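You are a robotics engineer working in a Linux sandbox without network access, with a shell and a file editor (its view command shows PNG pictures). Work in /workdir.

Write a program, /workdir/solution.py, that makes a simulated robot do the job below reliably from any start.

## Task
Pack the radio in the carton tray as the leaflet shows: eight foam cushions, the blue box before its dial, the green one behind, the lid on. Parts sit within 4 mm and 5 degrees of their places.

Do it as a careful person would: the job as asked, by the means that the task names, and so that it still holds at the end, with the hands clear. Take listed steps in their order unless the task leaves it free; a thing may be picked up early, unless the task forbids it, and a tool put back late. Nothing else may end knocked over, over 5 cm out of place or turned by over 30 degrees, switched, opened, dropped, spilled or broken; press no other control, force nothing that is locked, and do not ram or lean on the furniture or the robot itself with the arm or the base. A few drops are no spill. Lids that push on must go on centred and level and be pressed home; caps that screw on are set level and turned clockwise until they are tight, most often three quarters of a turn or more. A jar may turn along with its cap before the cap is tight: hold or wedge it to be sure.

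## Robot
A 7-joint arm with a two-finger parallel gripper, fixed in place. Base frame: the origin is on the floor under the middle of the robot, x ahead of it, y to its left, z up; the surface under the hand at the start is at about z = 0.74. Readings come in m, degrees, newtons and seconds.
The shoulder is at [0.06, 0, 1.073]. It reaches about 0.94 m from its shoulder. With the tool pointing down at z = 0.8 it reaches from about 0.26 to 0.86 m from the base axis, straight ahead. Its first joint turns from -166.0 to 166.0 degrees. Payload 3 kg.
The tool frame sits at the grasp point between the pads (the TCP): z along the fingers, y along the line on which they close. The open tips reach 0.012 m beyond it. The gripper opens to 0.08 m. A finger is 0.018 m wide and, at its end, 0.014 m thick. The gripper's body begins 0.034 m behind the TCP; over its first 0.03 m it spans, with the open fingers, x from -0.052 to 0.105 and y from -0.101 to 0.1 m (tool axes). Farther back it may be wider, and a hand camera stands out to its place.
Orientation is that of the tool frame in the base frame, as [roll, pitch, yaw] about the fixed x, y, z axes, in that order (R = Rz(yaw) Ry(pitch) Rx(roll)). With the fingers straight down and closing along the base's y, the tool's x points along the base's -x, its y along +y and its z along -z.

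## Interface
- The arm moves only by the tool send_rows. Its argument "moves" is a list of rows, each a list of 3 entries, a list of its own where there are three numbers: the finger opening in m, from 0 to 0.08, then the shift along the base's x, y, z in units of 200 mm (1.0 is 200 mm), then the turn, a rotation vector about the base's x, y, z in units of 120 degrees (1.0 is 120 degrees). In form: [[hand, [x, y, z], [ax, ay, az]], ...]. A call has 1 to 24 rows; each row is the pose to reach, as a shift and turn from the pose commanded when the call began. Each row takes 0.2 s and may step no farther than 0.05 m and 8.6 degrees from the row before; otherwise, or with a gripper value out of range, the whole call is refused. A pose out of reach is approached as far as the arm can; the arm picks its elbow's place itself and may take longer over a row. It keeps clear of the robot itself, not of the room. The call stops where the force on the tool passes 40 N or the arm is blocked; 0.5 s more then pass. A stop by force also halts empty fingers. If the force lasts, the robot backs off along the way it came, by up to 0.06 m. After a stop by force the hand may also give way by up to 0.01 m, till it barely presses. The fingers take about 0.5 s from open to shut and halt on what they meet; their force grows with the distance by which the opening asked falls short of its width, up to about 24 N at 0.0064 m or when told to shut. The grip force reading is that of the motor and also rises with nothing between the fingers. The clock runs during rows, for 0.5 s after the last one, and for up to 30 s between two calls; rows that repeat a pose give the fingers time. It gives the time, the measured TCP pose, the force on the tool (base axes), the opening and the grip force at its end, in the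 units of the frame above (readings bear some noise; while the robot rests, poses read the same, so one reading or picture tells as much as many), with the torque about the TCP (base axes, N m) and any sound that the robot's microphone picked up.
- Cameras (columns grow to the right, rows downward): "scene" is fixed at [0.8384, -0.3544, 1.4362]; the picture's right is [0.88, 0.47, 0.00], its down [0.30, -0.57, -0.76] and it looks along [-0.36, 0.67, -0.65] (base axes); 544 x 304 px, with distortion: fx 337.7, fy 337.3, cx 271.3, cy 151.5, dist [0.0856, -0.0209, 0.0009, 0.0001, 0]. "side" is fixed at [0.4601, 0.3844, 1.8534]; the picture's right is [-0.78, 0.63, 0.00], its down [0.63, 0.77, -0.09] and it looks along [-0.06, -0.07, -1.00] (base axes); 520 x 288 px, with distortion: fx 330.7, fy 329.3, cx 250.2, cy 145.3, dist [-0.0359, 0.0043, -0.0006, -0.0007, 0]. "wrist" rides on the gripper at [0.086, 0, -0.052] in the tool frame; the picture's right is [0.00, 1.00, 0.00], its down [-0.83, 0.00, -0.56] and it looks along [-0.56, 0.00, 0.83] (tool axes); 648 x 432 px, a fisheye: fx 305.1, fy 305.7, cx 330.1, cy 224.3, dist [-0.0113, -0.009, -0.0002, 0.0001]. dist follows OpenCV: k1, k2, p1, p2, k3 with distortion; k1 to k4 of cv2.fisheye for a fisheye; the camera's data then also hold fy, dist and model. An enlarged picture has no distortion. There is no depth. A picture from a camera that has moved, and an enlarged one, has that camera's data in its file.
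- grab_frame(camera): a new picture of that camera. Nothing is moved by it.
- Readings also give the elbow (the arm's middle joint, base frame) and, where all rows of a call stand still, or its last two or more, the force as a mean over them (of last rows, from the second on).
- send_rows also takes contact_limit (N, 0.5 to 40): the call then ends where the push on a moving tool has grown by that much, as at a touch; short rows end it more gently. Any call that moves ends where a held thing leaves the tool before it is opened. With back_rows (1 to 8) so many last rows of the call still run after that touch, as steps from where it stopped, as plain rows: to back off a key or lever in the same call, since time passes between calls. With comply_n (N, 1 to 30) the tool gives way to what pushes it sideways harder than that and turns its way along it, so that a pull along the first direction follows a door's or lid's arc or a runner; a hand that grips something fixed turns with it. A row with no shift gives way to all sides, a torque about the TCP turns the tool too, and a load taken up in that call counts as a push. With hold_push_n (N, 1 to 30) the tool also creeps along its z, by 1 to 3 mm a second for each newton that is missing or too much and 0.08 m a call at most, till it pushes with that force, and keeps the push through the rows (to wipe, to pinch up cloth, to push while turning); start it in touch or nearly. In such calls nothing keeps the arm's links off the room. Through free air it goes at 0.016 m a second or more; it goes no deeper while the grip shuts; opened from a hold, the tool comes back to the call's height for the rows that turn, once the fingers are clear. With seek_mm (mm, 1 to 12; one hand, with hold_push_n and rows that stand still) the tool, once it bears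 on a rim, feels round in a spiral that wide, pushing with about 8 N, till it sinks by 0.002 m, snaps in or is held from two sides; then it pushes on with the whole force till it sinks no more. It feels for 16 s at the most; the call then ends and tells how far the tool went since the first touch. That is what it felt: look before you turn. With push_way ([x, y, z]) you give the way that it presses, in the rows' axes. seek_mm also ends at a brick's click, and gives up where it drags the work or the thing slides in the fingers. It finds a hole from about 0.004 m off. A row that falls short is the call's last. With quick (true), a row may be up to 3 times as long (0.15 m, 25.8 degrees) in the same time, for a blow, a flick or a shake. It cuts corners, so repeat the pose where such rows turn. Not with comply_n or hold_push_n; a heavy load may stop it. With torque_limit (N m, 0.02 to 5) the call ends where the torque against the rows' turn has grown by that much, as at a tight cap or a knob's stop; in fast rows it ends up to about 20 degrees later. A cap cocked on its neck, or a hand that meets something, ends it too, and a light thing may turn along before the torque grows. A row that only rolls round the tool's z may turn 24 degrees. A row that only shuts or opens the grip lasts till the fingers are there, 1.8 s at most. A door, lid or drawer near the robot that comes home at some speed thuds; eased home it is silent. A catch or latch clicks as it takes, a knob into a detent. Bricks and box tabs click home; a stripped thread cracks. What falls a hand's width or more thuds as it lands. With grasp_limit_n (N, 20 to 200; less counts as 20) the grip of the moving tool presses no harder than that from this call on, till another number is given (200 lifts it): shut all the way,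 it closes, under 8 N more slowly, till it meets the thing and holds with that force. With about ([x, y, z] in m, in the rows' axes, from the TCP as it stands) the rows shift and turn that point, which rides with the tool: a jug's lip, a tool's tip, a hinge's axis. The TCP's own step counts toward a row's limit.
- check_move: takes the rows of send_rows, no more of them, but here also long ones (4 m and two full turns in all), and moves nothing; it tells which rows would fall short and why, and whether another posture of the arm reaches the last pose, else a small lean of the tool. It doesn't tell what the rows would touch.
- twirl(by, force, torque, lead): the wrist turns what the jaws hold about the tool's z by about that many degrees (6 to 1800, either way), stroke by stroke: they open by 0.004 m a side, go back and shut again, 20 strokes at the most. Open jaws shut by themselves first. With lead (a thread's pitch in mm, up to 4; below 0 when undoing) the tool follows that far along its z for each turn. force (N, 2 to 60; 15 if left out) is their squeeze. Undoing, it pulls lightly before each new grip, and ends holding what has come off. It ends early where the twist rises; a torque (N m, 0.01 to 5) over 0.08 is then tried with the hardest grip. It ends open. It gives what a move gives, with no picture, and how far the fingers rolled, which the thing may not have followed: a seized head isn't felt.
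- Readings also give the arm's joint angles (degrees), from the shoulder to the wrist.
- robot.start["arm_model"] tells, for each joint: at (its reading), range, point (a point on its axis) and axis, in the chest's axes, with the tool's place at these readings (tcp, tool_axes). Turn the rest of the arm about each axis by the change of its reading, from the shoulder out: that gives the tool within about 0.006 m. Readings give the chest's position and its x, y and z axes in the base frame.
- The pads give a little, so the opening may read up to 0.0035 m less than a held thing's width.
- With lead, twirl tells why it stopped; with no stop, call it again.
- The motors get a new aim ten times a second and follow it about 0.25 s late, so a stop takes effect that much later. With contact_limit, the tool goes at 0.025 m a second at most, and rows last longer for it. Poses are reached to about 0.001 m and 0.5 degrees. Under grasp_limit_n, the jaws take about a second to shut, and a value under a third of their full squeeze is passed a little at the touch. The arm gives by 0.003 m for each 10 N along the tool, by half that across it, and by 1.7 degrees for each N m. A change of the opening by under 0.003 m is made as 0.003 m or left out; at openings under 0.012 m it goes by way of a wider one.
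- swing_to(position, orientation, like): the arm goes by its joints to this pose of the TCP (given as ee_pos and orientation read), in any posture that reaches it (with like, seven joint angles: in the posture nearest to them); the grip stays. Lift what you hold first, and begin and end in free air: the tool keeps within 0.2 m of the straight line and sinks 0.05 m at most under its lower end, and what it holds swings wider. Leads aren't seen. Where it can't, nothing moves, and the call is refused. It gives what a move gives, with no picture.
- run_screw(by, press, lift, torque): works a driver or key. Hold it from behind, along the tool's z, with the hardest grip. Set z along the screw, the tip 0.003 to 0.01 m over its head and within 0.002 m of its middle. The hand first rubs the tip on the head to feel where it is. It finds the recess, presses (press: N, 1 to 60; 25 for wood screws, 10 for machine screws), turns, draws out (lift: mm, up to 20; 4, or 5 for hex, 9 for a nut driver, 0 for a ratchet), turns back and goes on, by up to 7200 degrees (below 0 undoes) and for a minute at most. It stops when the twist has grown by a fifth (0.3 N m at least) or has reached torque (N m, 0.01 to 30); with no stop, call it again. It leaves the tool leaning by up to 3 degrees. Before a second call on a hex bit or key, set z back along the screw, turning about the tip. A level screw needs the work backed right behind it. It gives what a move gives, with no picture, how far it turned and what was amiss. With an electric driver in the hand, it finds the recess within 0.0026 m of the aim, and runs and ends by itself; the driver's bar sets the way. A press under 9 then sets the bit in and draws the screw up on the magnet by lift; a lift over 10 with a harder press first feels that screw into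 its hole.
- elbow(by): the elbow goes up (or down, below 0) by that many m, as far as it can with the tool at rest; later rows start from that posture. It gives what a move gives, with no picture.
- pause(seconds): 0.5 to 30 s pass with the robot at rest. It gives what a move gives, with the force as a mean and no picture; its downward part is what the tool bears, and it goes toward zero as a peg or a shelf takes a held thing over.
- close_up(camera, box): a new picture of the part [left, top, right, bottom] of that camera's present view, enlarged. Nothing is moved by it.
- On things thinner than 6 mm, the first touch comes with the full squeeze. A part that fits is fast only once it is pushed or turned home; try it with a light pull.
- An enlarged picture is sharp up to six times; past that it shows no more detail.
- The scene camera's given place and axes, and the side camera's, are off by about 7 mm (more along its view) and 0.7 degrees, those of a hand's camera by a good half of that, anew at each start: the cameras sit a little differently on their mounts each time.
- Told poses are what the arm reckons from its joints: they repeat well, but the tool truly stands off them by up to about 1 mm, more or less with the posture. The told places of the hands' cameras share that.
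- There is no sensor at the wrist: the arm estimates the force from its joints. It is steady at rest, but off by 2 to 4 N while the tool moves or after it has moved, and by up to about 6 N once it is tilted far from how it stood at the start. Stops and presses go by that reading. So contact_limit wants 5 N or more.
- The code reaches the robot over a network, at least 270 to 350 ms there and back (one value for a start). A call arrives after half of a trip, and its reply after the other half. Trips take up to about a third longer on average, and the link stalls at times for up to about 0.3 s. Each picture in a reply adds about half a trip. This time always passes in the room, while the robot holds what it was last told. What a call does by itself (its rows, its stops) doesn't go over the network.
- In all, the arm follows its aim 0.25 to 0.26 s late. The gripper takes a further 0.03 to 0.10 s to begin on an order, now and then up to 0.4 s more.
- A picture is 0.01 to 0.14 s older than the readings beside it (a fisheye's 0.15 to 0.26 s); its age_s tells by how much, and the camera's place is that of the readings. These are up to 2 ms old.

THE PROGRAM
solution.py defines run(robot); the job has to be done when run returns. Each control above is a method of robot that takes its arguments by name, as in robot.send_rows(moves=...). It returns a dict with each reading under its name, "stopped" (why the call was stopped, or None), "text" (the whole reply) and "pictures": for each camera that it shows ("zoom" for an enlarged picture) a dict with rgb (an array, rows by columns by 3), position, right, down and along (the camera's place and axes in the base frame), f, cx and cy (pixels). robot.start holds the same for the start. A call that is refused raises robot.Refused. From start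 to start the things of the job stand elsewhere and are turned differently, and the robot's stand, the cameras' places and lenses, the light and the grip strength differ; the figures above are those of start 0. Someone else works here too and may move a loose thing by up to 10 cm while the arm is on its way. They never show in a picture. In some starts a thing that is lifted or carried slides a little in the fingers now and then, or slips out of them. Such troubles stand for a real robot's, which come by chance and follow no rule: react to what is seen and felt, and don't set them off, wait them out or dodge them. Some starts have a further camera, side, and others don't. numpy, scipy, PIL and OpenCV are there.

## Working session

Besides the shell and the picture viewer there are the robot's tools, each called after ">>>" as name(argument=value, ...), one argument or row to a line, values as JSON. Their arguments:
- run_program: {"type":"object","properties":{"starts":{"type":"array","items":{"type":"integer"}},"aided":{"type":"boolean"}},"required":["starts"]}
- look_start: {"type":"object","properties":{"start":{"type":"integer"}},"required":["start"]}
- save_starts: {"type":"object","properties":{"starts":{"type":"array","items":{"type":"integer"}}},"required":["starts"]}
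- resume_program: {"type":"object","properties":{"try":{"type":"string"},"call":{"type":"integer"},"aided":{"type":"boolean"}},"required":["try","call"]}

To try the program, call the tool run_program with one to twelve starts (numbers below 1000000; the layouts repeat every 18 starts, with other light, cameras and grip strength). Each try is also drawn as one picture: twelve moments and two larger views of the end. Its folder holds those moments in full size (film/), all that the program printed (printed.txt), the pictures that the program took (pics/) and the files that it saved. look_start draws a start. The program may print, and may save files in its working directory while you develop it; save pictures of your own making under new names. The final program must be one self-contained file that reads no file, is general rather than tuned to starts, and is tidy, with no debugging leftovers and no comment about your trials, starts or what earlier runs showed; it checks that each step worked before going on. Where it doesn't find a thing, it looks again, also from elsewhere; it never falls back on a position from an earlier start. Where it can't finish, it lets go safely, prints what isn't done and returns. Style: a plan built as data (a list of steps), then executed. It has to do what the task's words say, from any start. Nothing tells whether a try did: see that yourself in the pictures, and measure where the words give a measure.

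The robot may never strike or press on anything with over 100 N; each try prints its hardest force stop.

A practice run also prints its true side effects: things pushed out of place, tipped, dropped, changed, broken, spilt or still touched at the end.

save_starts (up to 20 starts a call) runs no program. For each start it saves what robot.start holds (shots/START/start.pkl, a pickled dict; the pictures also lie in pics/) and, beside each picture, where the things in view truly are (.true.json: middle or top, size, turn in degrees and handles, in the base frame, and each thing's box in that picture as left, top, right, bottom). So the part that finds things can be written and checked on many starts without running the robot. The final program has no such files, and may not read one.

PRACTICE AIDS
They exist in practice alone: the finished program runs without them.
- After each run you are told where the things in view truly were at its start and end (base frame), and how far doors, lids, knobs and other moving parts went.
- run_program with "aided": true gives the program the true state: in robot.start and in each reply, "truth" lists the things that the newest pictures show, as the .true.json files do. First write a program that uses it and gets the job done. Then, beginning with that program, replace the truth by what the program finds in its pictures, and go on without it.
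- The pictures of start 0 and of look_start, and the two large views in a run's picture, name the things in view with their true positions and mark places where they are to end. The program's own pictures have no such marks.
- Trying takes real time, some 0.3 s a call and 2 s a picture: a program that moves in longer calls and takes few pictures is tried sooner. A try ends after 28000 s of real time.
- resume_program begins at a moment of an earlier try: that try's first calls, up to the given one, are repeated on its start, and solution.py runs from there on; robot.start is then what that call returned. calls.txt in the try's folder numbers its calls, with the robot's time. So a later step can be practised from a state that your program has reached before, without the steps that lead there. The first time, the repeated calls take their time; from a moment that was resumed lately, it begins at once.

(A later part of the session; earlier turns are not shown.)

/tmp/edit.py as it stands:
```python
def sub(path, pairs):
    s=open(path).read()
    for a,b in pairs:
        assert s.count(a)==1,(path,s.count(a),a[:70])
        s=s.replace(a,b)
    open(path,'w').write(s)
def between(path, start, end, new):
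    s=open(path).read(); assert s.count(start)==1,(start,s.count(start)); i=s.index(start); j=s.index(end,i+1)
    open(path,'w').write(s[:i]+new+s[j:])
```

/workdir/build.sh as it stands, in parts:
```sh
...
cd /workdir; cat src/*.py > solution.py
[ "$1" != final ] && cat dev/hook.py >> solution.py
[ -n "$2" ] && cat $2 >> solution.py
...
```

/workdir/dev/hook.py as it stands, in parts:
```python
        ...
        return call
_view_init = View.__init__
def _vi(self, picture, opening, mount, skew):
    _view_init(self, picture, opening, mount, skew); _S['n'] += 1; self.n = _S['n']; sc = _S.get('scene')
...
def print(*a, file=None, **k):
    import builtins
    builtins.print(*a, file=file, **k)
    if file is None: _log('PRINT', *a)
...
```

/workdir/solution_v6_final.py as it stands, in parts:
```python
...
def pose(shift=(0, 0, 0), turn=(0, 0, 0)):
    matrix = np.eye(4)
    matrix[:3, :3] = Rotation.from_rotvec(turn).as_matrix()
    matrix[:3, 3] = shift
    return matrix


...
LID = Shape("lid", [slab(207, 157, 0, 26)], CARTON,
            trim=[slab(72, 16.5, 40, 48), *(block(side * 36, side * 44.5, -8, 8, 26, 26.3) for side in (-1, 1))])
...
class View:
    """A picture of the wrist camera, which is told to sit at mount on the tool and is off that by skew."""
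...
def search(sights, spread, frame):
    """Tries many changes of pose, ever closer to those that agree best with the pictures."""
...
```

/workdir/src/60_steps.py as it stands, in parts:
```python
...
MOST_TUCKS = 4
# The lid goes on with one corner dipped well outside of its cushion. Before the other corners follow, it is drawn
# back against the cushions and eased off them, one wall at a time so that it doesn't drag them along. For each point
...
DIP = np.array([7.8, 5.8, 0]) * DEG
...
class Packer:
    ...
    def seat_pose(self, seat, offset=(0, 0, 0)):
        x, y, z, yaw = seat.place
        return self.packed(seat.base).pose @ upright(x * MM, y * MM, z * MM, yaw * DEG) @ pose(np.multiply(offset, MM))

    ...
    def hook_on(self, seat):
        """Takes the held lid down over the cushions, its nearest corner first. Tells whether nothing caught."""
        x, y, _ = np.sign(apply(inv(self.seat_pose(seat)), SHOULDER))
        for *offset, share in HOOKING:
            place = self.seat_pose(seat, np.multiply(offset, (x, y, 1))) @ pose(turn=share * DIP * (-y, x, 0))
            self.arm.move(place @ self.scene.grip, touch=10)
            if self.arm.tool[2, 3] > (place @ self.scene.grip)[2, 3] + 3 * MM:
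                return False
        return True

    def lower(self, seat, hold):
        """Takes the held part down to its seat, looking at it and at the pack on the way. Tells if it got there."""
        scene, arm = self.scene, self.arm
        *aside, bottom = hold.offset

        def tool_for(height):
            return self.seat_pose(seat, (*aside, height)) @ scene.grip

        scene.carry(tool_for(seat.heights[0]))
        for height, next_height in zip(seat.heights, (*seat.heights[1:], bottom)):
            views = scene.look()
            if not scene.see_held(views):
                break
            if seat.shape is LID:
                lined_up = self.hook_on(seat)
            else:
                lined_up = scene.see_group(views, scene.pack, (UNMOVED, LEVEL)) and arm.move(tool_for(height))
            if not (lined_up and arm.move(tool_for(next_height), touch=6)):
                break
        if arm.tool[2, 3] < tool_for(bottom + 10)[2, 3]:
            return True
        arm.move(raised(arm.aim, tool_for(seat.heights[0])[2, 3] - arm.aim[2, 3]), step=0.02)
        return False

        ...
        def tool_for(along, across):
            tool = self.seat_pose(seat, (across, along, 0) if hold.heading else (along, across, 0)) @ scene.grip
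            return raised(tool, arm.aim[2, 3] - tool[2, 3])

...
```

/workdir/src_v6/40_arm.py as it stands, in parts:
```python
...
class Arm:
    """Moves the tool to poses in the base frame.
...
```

```bash
cd /workdir; cat src/20_shapes.py src/40_arm.py
```

```text
# ---------------------------------------------------------------- the parts

Edges = namedtuple("Edges", "points along first second convex")


def edges_of(blocks, spacing):
    """Points on the edges of joined blocks, with each edge's direction and its two faces' normals."""
    quadrants = np.array(list(itertools.product((-1, 1), repeat=2)))
    found = []
    for (low, high), axis, corner in itertools.product(blocks, range(3), quadrants):
        axes = np.roll(np.eye(3), -axis, axis=0)
        count = int((high - low)[axis] / min(spacing, norm(high - low) / 8))
        for number in range(count):
            point = low + (high - low) * (0.5 + np.r_[(number + 0.5) / count - 0.5, corner / 2] @ axes)
            solid = inside(point + 0.1 * MM * quadrants @ axes[1:], blocks)
            if solid.sum() in (1, 3):
                convex = solid.sum() == 1
                outward = -quadrants[solid][0] if convex else quadrants[~solid][0]
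                found.append((point, axes[0], outward[0] * axes[1], outward[1] * axes[2], convex))
    return Edges(*map(np.array, zip(*found)))


class Shape:
    """A kind of part in one of the ways it can rest: blocks in a frame whose origin is under its middle.

    Its colour is a range of log(red / green) and one of log(blue / green). Its outline from above repeats after
    a turn by its period. Trim is a handle or a label on the body.
    """

    def __init__(self, name, body, colour, rounding=0.4, period=180, trim=(), soft=False):
        self.name = name
        self.soft = soft
        self.body = np.array(body)
        self.blocks = np.array([*body, *trim])
        self.size = np.ptp(np.concatenate(body), axis=0)
        self.colour = np.array(colour).T
        self.period = period * DEG
        self.edges = edges_of(self.blocks, norm(self.size) / 30)
        shares = np.array(list(itertools.product(np.linspace(0.15, 0.85, 5), np.linspace(0.2, 0.8, 3), [1])))
        self.skin = np.concatenate([low + (high - low) * shares + (0, 0, 0.2 * MM) for low, high in body])
        shares = np.array(list(itertools.product((0.15, 0.5, 0.85), repeat=3)))
        self.core = np.concatenate([low + (high - low) * shares for low, high in body])
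        on_body = inside(self.edges.points, self.body + [[-0.1 * MM], [0.1 * MM]])
        self.rounding = rounding * MM * (on_body & self.edges.convex)


def cushion(plate, walls, period):
    body = [slab(56, 56, *plate), block(-28, -10, -28, 28, *walls), block(-10, 28, -28, -10, *walls)]
    return Shape("cushion", body, ((-0.07, 0.07), (-0.1, 0.06)), rounding=1.7, period=period, soft=True)


def box(name, colour):
    """A box that stands, lies flat or lies on its edge. Lying, it has the end with the barcode towards -y."""
    ways = ((slab(76, 15, 0, 120), []),
            (slab(76, 120, 0, 15), [block(-19, 19, -48, -30, 15, 15.3)]),
            (slab(15, 120, 0, 76), [block(-7.8, 7.8, -48, -30, 19, 57)]))
    return [Shape(name, [body], colour, rounding=1, trim=label, soft=True) for body, label in ways]


def tray_body(length, width, wall, floor, height):
    x, y = length / 2 - wall, width / 2 - wall
    ends = [block(side * x, side * length / 2, -width / 2, width / 2, floor, height) for side in (-1, 1)]
    sides = [block(-x, x, side * y, side * width / 2, floor, height) for side in (-1, 1)]
    return [slab(length, width, 0, floor)] + ends + sides


CARTON = ((0.08, 0.4), (-0.6, -0.17))
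TRAY = Shape("tray", tray_body(204, 154, 2.7, 3.7, 33.6), CARTON)
LOW_CAP = cushion((0, 18), (18, 56), period=360)
HIGH_CAP = cushion((38, 56), (0, 38), period=90)
RADIO = Shape("radio", [slab(160, 110, 0, 90)], ((0.35, 1.6), (-0.3, 0.1)), rounding=5, trim=[slab(68, 16, 98, 106.4)])
BLUE_BOX, *BLUE_LYING = box("blue box", ((-1.4, -0.1), (0.15, 1.2)))
GREEN_BOX, *GREEN_LYING = box("green box", ((-1.3, -0.33), (-0.9, -0.14)))
LID = Shape("lid", [slab(207, 157, 0, 26)], CARTON,
            trim=[slab(72, 16.5, 40, 48), *(block(side * 36, side * 44.5, -8, 8, 26, 26.3) for side in (-1, 1))])
RACK = Shape("rack", [slab(76, 40, 0, 22)], CARTON)
CAPS = [LOW_CAP, HIGH_CAP]
BOXES = [BLUE_BOX, GREEN_BOX]
LYING = BLUE_LYING + GREEN_LYING
SHAPES = [TRAY, RADIO, LID] + CAPS + BOXES + LYING
QUARTER_TURNS = Rotation.create_group("O").as_rotvec()


@dataclass(eq=False)
class Part:
    shape: Shape
    pose: np.ndarray

    @property
    def middle(self):
        return apply(self.pose, (0, 0, self.shape.size[2] / 2))

    @property
    def top(self):
        return apply(self.pose, corners_of(self.shape.body))[:, 2].max()

    @property
    def outline(self):
        return apply(self.pose, self.shape.edges.points)

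    def spans(self, points, margin):
        """Which points lie over or under the part, grown by the margin."""
        return (abs(apply(inv(self.pose), points)[..., :2]) < self.shape.size[:2] / 2 + margin).all(axis=-1)


def moved(parts, move):
    return [Part(part.shape, move @ part.pose) for part in parts]


def stances(part, shape):
    """The poses in which that shape fills the same space as the part; a lying box keeps its top."""
    core = apply(part.pose, corners_of(part.shape.body + [[MM], [-MM]]))
    centred = part.pose @ pose((0, 0, part.shape.size[2] / 2))
    poses = [centred @ pose(turn=turn) @ pose((0, 0, -shape.size[2] / 2)) for turn in QUARTER_TURNS]
    if part.shape in LYING and shape in BOXES:
        poses = [stance for stance in poses if stance[:3, 2] @ part.pose[:3, 1] > 0.5]
    return [stance for stance in poses if inside(apply(inv(stance), core), shape.body).all()]


def touches(points, parts, aside, above):
    """Whether a point is in or under one of the parts, grown by these margins."""
    growth = [(-aside, -aside, -1), (aside, aside, above)]
    return any(inside(apply(inv(part.pose), points), part.shape.blocks + growth).any() for part in parts)


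def finger_blocks(opening):
    half = opening / MM / 2
    tips = [block(-9.5, 9.5, side * half, side * (half + 14), -10, 12) for side in (-1, 1)]
    return np.array(tips + [block(-11, 11, side * half, side * (half + 27), -34, -10) for side in (-1, 1)])


# The gripper's body, the camera and the wrist, in the tool's frame.
HAND = np.array([block(-52, 35, -102, 102, -100, -34), block(35, 105, -22, 22, -100, -34), slab(130, 130, -260, -100)])


# ---------------------------------------------------------------- the arm

SHOULDER = np.array([0.06, 0.0, 1.073])
FINGERS_DOWN = np.diag([-1.0, 1.0, -1.0, 1.0])
WIDE_OPEN = 0.08


def tool_at(position, heading, pitch=0.0):
    """Fingers down, the camera looking along the heading; a pitch above zero lifts the camera's side."""
    return upright(*position, heading) @ FINGERS_DOWN @ pose(turn=(0, pitch, 0))


def bearing(position):
    return np.arctan2(position[1] - SHOULDER[1], position[0] - SHOULDER[0])


def towards(azimuth):
    return np.array([np.cos(azimuth), np.sin(azimuth), 0])


def around(azimuth, radius, height):
    return np.r_[SHOULDER[:2], height] + radius * towards(azimuth)


def wrist_turn(tool):
    """How far the last joint stands from the middle of its range."""
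    return wrap(yaw_of(tool @ FINGERS_DOWN) - bearing(tool[:3, 3]) - 45 * DEG)


def wrist_of(tool):
    """The wrist's place, and the directions of the forearm and of the link after it, with the elbow upright."""
    along = tool[:3, 2]
    flange = tool[:3, 3] - SHOULDER - 0.207 * along
    forearm = unit(flange * (1, 1, 0))
    for _ in range(3):
        link = unit(forearm - (forearm @ along) * along)
        wrist = flange - 0.088 * link
        bend = np.arccos(min((wrist @ wrist + 0.393 ** 2 - 0.327 ** 2) / (2 * 0.393 * norm(wrist)), 1))
        slope = np.arcsin(unit(wrist)[2]) - bend - 12 * DEG
        forearm = np.r_[unit(wrist[:2]) * np.cos(slope), np.sin(slope)]
    return SHOULDER + wrist, forearm, link


def reachable(tool, nearest=0.28):
    """Whether the arm gets there with a bent elbow, the wrist bent the usual way and room left in the last joint."""
    wrist, forearm, link = wrist_of(tool)
    last_joint = wrap(np.arctan2(-link @ tool[:3, 1], -link @ tool[:3, 0]) - 45 * DEG)
    return (nearest < norm(wrist - SHOULDER) < 0.713 and forearm @ tool[:3, 2] < np.cos(10 * DEG)
            and link @ towards(bearing(wrist)) > 0.1 and abs(last_joint) < 135 * DEG and -tool[2, 2] > np.cos(63 * DEG))


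def waypoints(start, goal, step):
    """Poses on an arc round the robot to the goal, turning the way round that the last joint allows."""
    ends = []
    for tool in (start, goal):
        azimuth = bearing(tool[:3, 3])
        heading = wrist_turn(tool) + azimuth + 45 * DEG
        lean = turn_of(tool @ inv(tool_at((0, 0, 0), heading)))
        ends.append(np.r_[azimuth, norm(tool[:2, 3] - SHOULDER[:2]), tool[2, 3], heading, lean])
    change = ends[1] - ends[0]
    length = norm(change[:3] * (max(ends[0][1], ends[1][1]), 1, 1))
    count = int(max(length / step, (abs(change[3]) + norm(change[4:])) / (8 * DEG))) + 1
    return [pose(around(*at[:3]), at[4:]) @ tool_at((0, 0, 0), at[3]) for at in np.linspace(*ends, count + 1)[1:]]


class Arm:
    """Moves the tool to poses in the base frame.

    Rows count from the commanded pose, so that pose (aim) is kept here and checked against the readings.
    """

    def __init__(self, robot):
        self.robot = robot
        self.read(robot.start)
        self.aim = self.tool.copy()
        self.agreed = 1
        self.opening = WIDE_OPEN
        self.loaded = False

    def read(self, reply):
        turn = Rotation.from_euler("xyz", reply["orientation"], degrees=True).as_rotvec()
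        self.tool = pose(reply["ee_pos"], turn)
        self.width = reply["gripper_width"]
        self.force = np.array(reply["contact_force"])
        self.elbow = np.array(reply["elbow"])
        self.twisted = abs(reply["joint angles"][2]) > 75
        self.stopped = reply["stopped"]

    def send(self, poses, openings=None, **options):
        openings = [self.opening] * len(poses) if openings is None else openings
        rows = [[float(opening), ((to[:3, 3] - self.aim[:3, 3]) / 0.2).tolist(),
                 (turn_of(to @ inv(self.aim)) / (120 * DEG)).tolist()] for to, opening in zip(poses, openings)]
        self.opening = openings[-1]
        self.read(self.robot.send_rows(moves=rows, **options))
        self.aim = poses[-1].copy()
        arrived = not self.stopped and norm(self.tool[:3, 3] - self.aim[:3, 3]) < 6 * MM
        if not arrived:
            self.aim, self.agreed = self.tool.copy(), 0
        if self.loaded and (self.width < 4 * MM or "left the tool" in str(self.stopped)):
            raise Dropped
        return arrived

    def move(self, *goals, step=0.04, touch=None):
        """Goes through the goals, and ends early at a push of touch newtons. Tells whether it arrived."""
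        poses = [self.aim]
        for goal in goals:
            poses += waypoints(poses[-1], goal, step) + [goal]
        options = {"contact_limit": touch} if touch else {}
        for first in range(1, len(poses), 20):
            if not self.send(poses[first:first + 20], **options):
                return False
            sideways = (self.elbow - SHOULDER) @ towards(bearing(self.aim[:3, 3]) + 90 * DEG)
            if abs(sideways) > 0.12 and not touch:
                self.read(self.robot.elbow(by=0.2))
        if not self.loaded and not touch:
            self.agreed += 1
            share = max(1 / self.agreed, 0.1)
            shift = share * (self.tool[:3, 3] - self.aim[:3, 3])
            self.aim[:3, :3] = pose(turn=share * turn_of(self.tool @ inv(self.aim)))[:3, :3] @ self.aim[:3, :3]
            self.aim[:3, 3] += shift
        return True

    def swing(self, goal):
        """Goes to a pose in free air by the joints, which also sets the elbow upright. Tells whether it arrived."""
        angles = Rotation.from_matrix(goal[:3, :3]).as_euler("xyz", degrees=True).tolist()
        posture = [float(bearing(goal[:3, 3]) / DEG), 15, 0, 95, 0, 80, 0]
        try:
            self.read(self.robot.swing_to(position=goal[:3, 3].tolist(), orientation=angles, like=posture))
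        except self.robot.Refused:
            return False
        self.aim, self.agreed = self.tool.copy(), 0
        return not self.stopped

    def wipe(self, shift, push):
        """Draws the tool along by the shift while it keeps pushing downwards with that many newtons."""
        poses = [pose(share * shift) @ self.aim for share in np.r_[0, 0, 0, np.linspace(0, 1, 21)]]
        self.send(poses, hold_push_n=push, push_way=[0, 0, -1])
        self.aim, self.agreed = self.tool.copy(), 0

    def set_fingers(self, opening, **options):
        self.send([self.aim], [opening], **options)
```

```bash
cd /workdir; cat src/50_scene.py; cat /tmp/lidtest.py; cat /tmp/edit.py; cat dev/sum.sh dev/odd.sh
```

```text
# ---------------------------------------------------------------- the scene

WIDELY = freedom((18, 18, 0.4), (0.1, 0.1, 12))
ROUGHLY = freedom((6, 6, 3), (0.2, 0.2, 4))
NEARBY = freedom((8, 8, 4), (2, 2, 5))
LEVEL = freedom((3, 3, 0.4), (0.15, 0.15, 1.5))
CLOSELY = freedom((1.2, 1.2, 0.4), (0.15, 0.15, 0.8))
UNMOVED = freedom((0.3, 0.3, 0.3), (0.1, 0.1, 0.15))
STAYED = freedom((0.15, 1.2, 0.15), (1, 0.1, 1))
SLID = freedom((3, 1.2, 4), (1, 3, 1))
GOOD_SCORE, POOR_SCORE = 0.55, 0.3
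BOARD_Z = TABLE_Z + 10 * MM
LOOKOUT_Z = 1.11
HOVER = 0.05
# Rounds of places to look from, as degrees round the robot and metres from it.
LOOKOUTS = ([(80, 0.64), (65, 0.48), (45, 0.6), (25, 0.48), (10, 0.66), (-10, 0.55)],
            [(100, 0.55), (75, 0.5), (55, 0.7), (35, 0.42), (25, 0.7), (0, 0.45), (-20, 0.68), (-45, 0.55)],
            [(130, 0.55), (90, 0.7), (55, 0.45), (40, 0.72), (10, 0.55), (-5, 0.72), (-70, 0.55), (-105, 0.55)])
# Degrees of heading, metres and degrees of pitch from which the tray is seen to calibrate the camera.
STATIONS = ((-70, 0.3, 0), (-10, 0.22, -12), (45, 0.33, 15), (105, 0.22, 0), (165, 0.3, 0), (45, 0.24, -20))
HAND_POINTS = np.concatenate([np.mgrid[low[0]:high[0]:9j, low[1]:high[1]:17j, low[2]:high[2]:3j].reshape(3, -1).T
                              for low, high in HAND])
WRIST_POINTS = 0.065 * unit(np.array(list(itertools.product((-1, 0, 1), (-1, 0, 1), (-1, 0)))))


@functools.cache
def finger_points(opening):
    return edges_of(finger_blocks(opening), 3 * MM).points


def is_clear(tools, opening, obstacles, aside, above, load=()):
    """Whether the hand, with the points of its load, keeps these margins from the obstacles and the boards."""
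    bulk = np.vstack([points for tool in tools
                      for points in (apply(tool, np.vstack([HAND_POINTS, *load])), wrist_of(tool)[0] + WRIST_POINTS)])
    fingers = np.vstack([apply(tool, finger_points(opening)) for tool in tools])
    return (bulk[:, 2].min() > BOARD_Z + above and fingers[:, 2].min() > TABLE_Z - 2 * MM
            and not touches(np.vstack([bulk, fingers]), obstacles, aside, above))


def collides(part, others):
    """Whether the part would fill some of the same space as one of the others."""
    def enters(first, second):
        points = apply(inv(second.pose) @ first.pose, first.shape.core)
        return inside(points, second.shape.body + [[3 * MM], [-3 * MM]]).any()

    return any(enters(part, other) or enters(other, part) for other in others)


class Scene:
    """Knows where the parts are (loose, held or in the pack, which begins with the tray) and moves among them."""

    def __init__(self, robot, shapes):
        self.robot = robot
        self.arm = Arm(robot)
        self.mount = inv(self.arm.tool) @ told_pose(robot.start["pictures"]["wrist"])
        self.skew = np.eye(4)
        self.names = Counter(shape.name for shape in shapes)
        self.loose, self.pack, self.places, self.racks = [], [], [], {}
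        self.held = self.grip = self.grip_width = None

    def standing(self, *but):
        return [part for part in self.loose + self.pack if part not in but]

    def obstacles(self, *but):
        return self.standing(*but) + list(self.racks.values())

    def is_on_pack(self, part):
        return self.pack[0].spans(part.middle, 10 * MM)

    def missing(self):
        return self.names - Counter(part.shape.name for part in self.standing())

    def go_high(self, goal):
        """Rises clear of everything and swings to a pose up there, which also untwists the arm."""
        if self.arm.aim[2, 3] < LOOKOUT_Z - 0.02:
            self.arm.move(raised(self.arm.aim, LOOKOUT_Z - self.arm.aim[2, 3]))
        return self.arm.swing(goal)

    def can_pass(self, tools, obstacles, aside):
        load = [apply(inv(self.grip), self.held.shape.edges.points)] if self.held else []
        return is_clear(tools, self.arm.opening, obstacles, aside, 12 * MM, load)

    def overpass(self, goal):
        """Poses over the tool and over the goal, no higher than the parts between them call for."""
        for height in np.arange(min(self.arm.aim[2, 3], goal[2, 3]), 1.3, 0.01):
            ends = [raised(end, max(height - end[2, 3], 0)) for end in (self.arm.aim, goal)]
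            if self.can_pass(waypoints(*ends, 0.02), self.obstacles(), 15 * MM):
                break
        return ends

    def travel(self, goal):
        """Goes up, across and down to the goal with an empty hand. Tells whether it arrived."""
        if self.arm.twisted:
            self.go_high(tool_at(around(bearing(goal[:3, 3]), 0.55, LOOKOUT_Z), bearing(goal[:3, 3])))
        return self.arm.move(*self.overpass(goal), goal)

    def carry(self, goal):
        """Takes the held part to the goal. It stays low until it is near the pack, so that it can't fall far."""
        start = raised(self.arm.aim, 0.02)
        level = waypoints(start, raised(goal, start[2, 3] - goal[2, 3]), 0.02)
        low = list(itertools.takewhile(lambda tool: self.can_pass([tool], self.pack, 25 * MM), level))
        if 2 < len(low) < len(level):
            self.arm.move(*self.overpass(low[-1]))
        return self.arm.move(*self.overpass(goal)) and self.arm.move(goal, touch=12)

    def look(self):
        picture = self.robot.grab_frame(camera="wrist")["pictures"]["wrist"]
        return [View(picture, self.arm.width, self.mount, self.skew)]

    def look_at(self, target, distance, headings, pitches=(0, -10, -20, -30)):
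        """The view of the target from the first of the headings and pitches that the arm can take, if any."""
        in_view = apply(self.mount, distance * np.array([0, -np.sin(8 * DEG), np.cos(8 * DEG)]))
        for pitch, heading in itertools.product(np.multiply(pitches, DEG), headings):
            tool = tool_at(target - apply(tool_at((0, 0, 0), heading, pitch), in_view), heading, pitch)
            if reachable(tool, 0.31) and is_clear([tool], self.arm.opening, self.obstacles(), 15 * MM, 20 * MM):
                return self.look() if self.travel(tool) else []
        return []

    def look_round(self, target, distance, yaw, pitches=(-10, -20, 0, -30)):
        """Two views of the target, along or square to that yaw, from as near the robot's side as can be."""
        headings = yaw + np.arange(4) * 90 * DEG
        views = []
        for heading in sorted(headings, key=lambda heading: abs(wrap(heading - bearing(target) - 10 * DEG))):
            if len(views) < 2:
                views += self.look_at(target, distance, heading + np.array([0, 20, -20]) * DEG, pitches)
        return views

    def missing_shapes(self):
        """What the missing parts can look like; at the start, nothing has fallen over yet."""
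        return [shape for shape in SHAPES if shape.name in self.missing() and (self.pack or shape not in LYING)]

    def adopt(self, fits, views):
        """Adds the fitted parts, the most evident first. With a calibrated camera, all views have to bear them out."""
        for found in sorted(fits, key=evidence, reverse=True):
            part, = found.parts
            if found.score > 0.5 and part.shape.name in self.missing() and not collides(part, self.standing()):
                found = fit(views, [part], self.standing(), NEARBY) if self.pack else found
                if found.score > 0.5 and part.middle[2] > TABLE_Z:
                    self.loose += found.parts

    def discover_level(self, views, ground, allowed=lambda part: True):
        """Adds the missing parts that the views show standing level at that height."""
        guesses = [(view, Part(shape, place)) for view, shape in itertools.product(views, self.missing_shapes())
                   for place in spot(view, shape, 8 if shape in CAPS else 3, ground)]
        self.adopt([recognise([view], guess, self.standing(), ROUGHLY) for view, guess in guesses
                    if allowed(guess) and not collides(guess, self.standing())], views)

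    def discover(self, views):
        """Adds the missing parts that the views show: level on the table, level on the pack, and lying tilted."""
        self.discover_level(views, TABLE_Z + 5 * MM)
        for top in sorted({round(part.top, 2) for part in self.pack}, reverse=True):
            self.discover_level(views, top, self.is_on_pack)
        if self.pack and len(views) > 1:
            self.adopt([recognise(views, Part(shape, place), self.standing(), NEARBY)
                        for shape in self.missing_shapes() for place in spot_fallen(views, shape, self.standing(), 3)],
                       views)

    def survey(self):
        """Looks over the table, each time from other places, until no part is missing."""
        for lookouts in LOOKOUTS:
            if not self.missing():
                return
            tools = [tool_at(around(azimuth * DEG, radius, LOOKOUT_Z), azimuth * DEG, 12 * DEG)
                     for azimuth, radius in lookouts]
            if norm(tools[-1] - self.arm.aim) < norm(tools[0] - self.arm.aim):
                tools.reverse()
            self.discover([view for tool in tools if self.go_high(tool) for view in self.look()])

    def search_round(self, place, guesses=()):
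        """Looks for the missing parts near a place where one was last known to be, and then all over the table."""
        headings = bearing(place) + np.add.outer([-60, 0, 60], [0, 30, -30]) * DEG
        views = [view for choices in headings for view in self.look_at((*place[:2], BOARD_Z), 0.38, choices)]
        self.adopt([recognise(views, guess, self.standing(), NEARBY) for guess in guesses], views)
        self.discover(views)
        self.survey()

    def inspect(self, part):
        """Looks closely at a loose part, across its corners, and returns it as it is seen, or None if it is gone."""
        views = self.look_round(part.middle, 0.12 + norm(part.shape.size), yaw_of(part.pose) + 45 * DEG)
        self.loose.remove(part)
        found = recognise(views, part, self.standing(), NEARBY)
        if found.score < GOOD_SCORE:
            self.search_round(part.middle)
            return None
        part, = found.parts
        if lean_of(part.pose) < 2 * DEG:
            part, = fit(views, [Part(part.shape, levelled(part.pose, part.pose[2, 3]))], self.standing(), CLOSELY).parts
        self.loose.append(part)
        return part

    def locate(self, name, order=lambda part: 0):
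        """The first loose part of that name in the given order, freshly seen, or None if it had to be sought anew."""
        if all(part.shape.name != name for part in self.loose):
            self.survey()
        known = [part for part in self.loose if part.shape.name == name]
        if not known:
            raise Trouble(f"no {name} is to be seen")
        return self.inspect(min(known, key=order))

    def begin(self):
        """Finds the parts, and by the tray how the camera sits on the hand."""
        tray = self.locate(TRAY.name)
        if not tray:
            return
        views = [view for turn, distance, pitch in STATIONS
                 for view in self.look_at(tray.middle, distance, [bearing(tray.middle) + turn * DEG], [pitch])]
        skew = calibrate(views, tray)
        if skew is None:
            return
        self.skew = skew
        if tray := self.inspect(tray):
            self.loose.remove(tray)
            self.pack = [Part(TRAY, levelled(tray.pose, TABLE_Z))]
            self.places = [Part(part.shape, levelled(part.pose, BOARD_Z)) for part in self.loose]

    def depth(self, point):
        """How far the point lies inside the stretch of table on which parts have stood; below zero outside it."""
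        outlines = np.vstack([part.outline[:, :2] for part in self.places + self.pack])
        return cv2.pointPolygonTest(cv2.convexHull(outlines.astype(np.float32)), point[:2], True)

    def take(self, part, taken, width):
        """Notes that the fingers hold the part, which counts as taken from now on, where it is that wide."""
        self.loose.remove(part)
        self.held, self.grip, self.grip_width = taken, inv(taken.pose) @ self.arm.tool, width
        self.arm.loaded = True
        if part.shape is LID and part.pose[2, 3] < BOARD_Z + 5 * MM:
            self.places.append(Part(LID, levelled(part.pose, BOARD_Z)))
        if part.shape in BOXES:
            self.racks.setdefault(part.shape, Part(RACK, raised(part.pose, -2 * MM)))

    def let_go(self):
        """Opens the fingers just enough, lifts the hand and returns the part as it was left."""
        arm = self.arm
        arm.loaded = False
        arm.set_fingers(min(self.grip_width + 12 * MM, WIDE_OPEN))
        part, self.held = Part(self.held.shape, arm.tool @ inv(self.grip)), None
        arm.move(raised(arm.aim, HOVER), step=0.02)
        return part

    def squashed(self):
        """The held part as it looks: a soft one shrinks as a whole along the line on which the fingers close."""
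        share = min((self.arm.width + 0.6 * MM) / self.grip_width, 1) if self.held.shape.soft else 1
        return Part(self.held.shape, self.arm.tool @ np.diag([1, share, 1, 1]) @ inv(self.grip))

    def see_held(self, views):
        """Updates the grip and tells whether the held part was seen; it has slid only if that fits clearly better."""
        stretch = 0.6 * MM / self.arm.width if self.held.shape.soft else 1e-5
        spreads = [np.r_[spread[:6], stretch] for spread in (STAYED, SLID)]
        found = fit_warily(views, [self.squashed()], self.standing(), spreads, self.arm.tool)
        if found.edges > GOOD_SCORE:
            self.grip = self.grip @ inv(pose(found.change[:3], found.change[3:6]))
        return found.edges > POOR_SCORE

    def see_group(self, views, group, spreads, least=GOOD_SCORE):
        """Updates the places of parts that stand together, and tells whether they were seen."""
        middle = raised(group[0].pose, np.mean([part.middle[2] for part in group]) - group[0].pose[2, 3])
        others = self.standing(*group) + ([self.squashed()] if self.held else [])
        found = fit_warily(views, group, others, spreads, middle)
        if found.edges < least or found.count < 80:
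            return False
        for part in group:
            part.pose = motion(middle, found.change * (1, 1, 0, 0, 0, 1, 0)) @ part.pose
        return True

    def look_round_pack(self, distance, turn, pitches):
        middle = np.mean([part.middle for part in self.pack], axis=0)
        return self.look_round(middle, distance, yaw_of(self.pack[0].pose) + turn * DEG, pitches)

    def see_pack(self, pitch):
        """Two views in which the pack is seen; if it isn't where it was, it is sought from above first."""
        for least in (GOOD_SCORE, GOOD_SCORE, POOR_SCORE):
            views = self.look_round_pack(0.28, 45, (pitch, -20, 0, -30))
            if self.see_group(views, self.pack, (CLOSELY, ROUGHLY), least):
                return views
            self.find_pack()
        raise Trouble("the pack isn't to be seen")

    def find_pack(self):
        """Moves the pack to where views from above best bear it out, within a good 10 cm of where it was."""
        views = self.look_round_pack(0.38, 0, (10, 0, -10))
        shifts = itertools.product(*[np.linspace(-0.09, 0.09, 5)] * 2, [0])
        fits = [fit(views, moved(self.pack, pose(shift)), self.loose, WIDELY) for shift in shifts]
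        best = max(fits, key=lambda found: found.edges)
        if best.edges > 0.2:
            for part, seen in zip(self.pack, best.parts):
                part.pose = levelled(seen.pose, part.pose[2, 3])

RESUME=['/workdir/runs/%s.pkl'%x for x in ('048_start1008/state14','048_start1004/state17','048_start1011/state14','043_start72/state15','043_start67/state14','043_start71/state14')]
def _truth(packer):
    T = {}
    for cam in ('scene', 'wrist'):
        for x in packer.scene.robot.grab_frame(camera=cam).get('truth') or []: T[x['name'], tuple(np.round(x['centre'], 3))] = x
    T = list(T.values()); rad = [x for x in T if 'table radio' in x['name']] or [x for x in T if 'tray' in x['name']]
    F = inv(upright(*rad[0]['centre'][:2], 0, yaw_of(packer.packed(RADIO).pose)))
    return ' '.join(f"{x['name'][:4]}{(apply(F, x['centre']) / MM).round().astype(int).tolist()}t{wrap(x['tilt'],90):.0f}" for x in T if x['centre'][2] > 0.83 and 'leaf' not in x['name'])
def _lidtest(packer, seat):
    part = packer.next_part(seat); choice = packer.choose(part, seat, packer.scene.obstacles(part))
    assert packer.pick(part, choice)
    _log('CORNER', np.sign(apply(inv(packer.seat_pose(seat)), SHOULDER)))
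    for dx, dy in [(0, 0), (1.5, 1.5), (-1.5, -1.5), (1.5, -1.5), (-1.5, 1.5), (2.2, 2.2), (-2.2, -2.2), (2.2, -2.2), (-2.2, 2.2)]:
        s2 = seat._replace(place=(dx, dy, 85.5, 0))
        ok = packer.lower(s2, choice.hold)
        _log('LIDTEST', dx, dy, ok, _truth(packer))
        packer.arm.move(raised(packer.arm.aim, 0.05), step=0.01)
    raise Trouble('test')
_S['override'] = {'lid': _lidtest}
def sub(path, pairs):
    s=open(path).read()
    for a,b in pairs:
        assert s.count(a)==1,(path,s.count(a),a[:70])
        s=s.replace(a,b)
    open(path,'w').write(s)
def between(path, start, end, new):
    s=open(path).read(); assert s.count(start)==1,(start,s.count(start)); i=s.index(start); j=s.index(end,i+1)
    open(path,'w').write(s[:i]+new+s[j:])
#!/bin/bash
for d in runs/$1*; do echo "$(basename $d) drops $(grep -c MEDDLE $d/log.txt) real $(grep 'left the tool' $d/log.txt | grep -v MEDDLE | grep -c -E 'w 0.0( |$)') transfers $(grep -c TRANSFER $d/log.txt) $(grep SCORE $d/log.txt | cut -d' ' -f4- | cut -c1-130) $(grep -E 'PRINT|Error' $d/log.txt | cut -c1-90)"; done
#!/bin/bash
# odd.sh RUN width nlines : unusual events
for d in runs/$1*; do echo "== $d $(grep -c STEP $d/log.txt) steps $(tail -1 $d/log.txt | cut -c1-60)"; grep -E "left the tool|NEAR|SEATED.*False|lower False|SHORT|Traceback|Error|DRAGGED|CHOOSE.*None|thud|TRANSFER|SETDOWN|FINDPACK|TUCK|PRINT|STOP.*(force|blocked)|MEDDLE|SCORE" $d/log.txt | cut -c1-${2:-200} | head -${3:-14}; done
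```

```bash
cd /workdir; python - <<'E'
import re,glob,collections
d=collections.defaultdict(list)
for f in sorted(glob.glob('runs/04[0-8]_*/log.txt')):
    step=None
    for l in open(f):
        m=re.search(r'STEP \d+ (\w+)',l)
        if m: step=m.group(1)
        m=re.search(r'lower (True|False) \[([^\]]*)\]',l)
        if m: d[step,m.group(1)].append(float(m.group(2).split()[2]))
import numpy as np
for k,v in sorted(d.items()): print(k,len(v),np.percentile(v,[0,10,50,90,98,100]).round(1))
E
ls runs | tail -20
```

```text
('blue', 'True') 31 [-0.4 -0.3 -0.1  1.5  1.9  2.4]
('green', 'True') 33 [-0.6 -0.4  0.   0.3  1.5  1.6]
('high', 'False') 2 [44.6 44.6 44.7 44.7 44.7 44.7]
('high', 'True') 126 [-0.7 -0.4  0.   0.3  0.5  0.8]
('lid', 'False') 1 [44.7 44.7 44.7 44.7 44.7 44.7]
('lid', 'True') 29 [3.3 3.5 3.7 3.9 4.1 4.2]
('low', 'False') 2 [37.6 37.6 37.7 37.8 37.8 37.8]
('low', 'True') 125 [0.5 1.3 2.4 5.1 6.  7.8]
('radio', 'True') 31 [1.3 1.6 2.  2.3 3.1 4. ]
047_start1010
047_start1011
048_start1004
048_start1008
048_start1011
049_start1008
050_start1008
051_start1008
052_start1008
053_start71
054_start1011
055_start1011
056_start71
057_start1011
058_start1011
059_start71
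060_start1011
061_start1004
062_start1004
063_start1011
```

```bash
cd /workdir; python - <<'E'
import sys; sys.path.insert(0,'/tmp')
from edit import *
between('src/60_steps.py','# The lid goes on with one corner','DIP = ','''# The lid goes on with one corner dipped well outside of its cushion, and is drawn back against that cushion before
# the other corners follow. For each point of that way: the lid's offset from its seat in millimetres, towards that
# corner along both sides and up, and its share of the dip.
HOOKING = [(3.5, 50, 1), (3.5, 25.3, 1), (-3, 25.3, 1), (-2.7, 7, 0)]
''')
sub('src/60_steps.py',[('''        for *offset, share in HOOKING:
            place = self.seat_pose(seat, np.multiply(offset, (x, y, 1))) @ pose(turn=share * DIP * (-y, x, 0))
''','''        for aside, height, share in HOOKING:
            place = self.seat_pose(seat, (aside * x, aside * y, height)) @ pose(turn=share * DIP * (-y, x, 0))
'''),
('''        if arm.tool[2, 3] < tool_for(bottom + 10)[2, 3]:
''','''        if arm.tool[2, 3] < tool_for(bottom + (7 if seat.shape is LID else 10))[2, 3]:
''')])
sub('src/40_arm.py',[('''        self.force = np.array(reply["contact_force"])
''','')])
sub('dev/hook.py',[("_view_init = View.__init__\n","_wrapm0 = Arm.read\ndef _read(self, reply):\n    _wrapm0(self, reply); self.force = np.array(reply['contact_force'])\nArm.read = _read\n_view_init = View.__init__\n")])
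E
./build.sh dev; awk 'length>120' src/*.py | wc -l
```

```text
1668 solution.py
0
```

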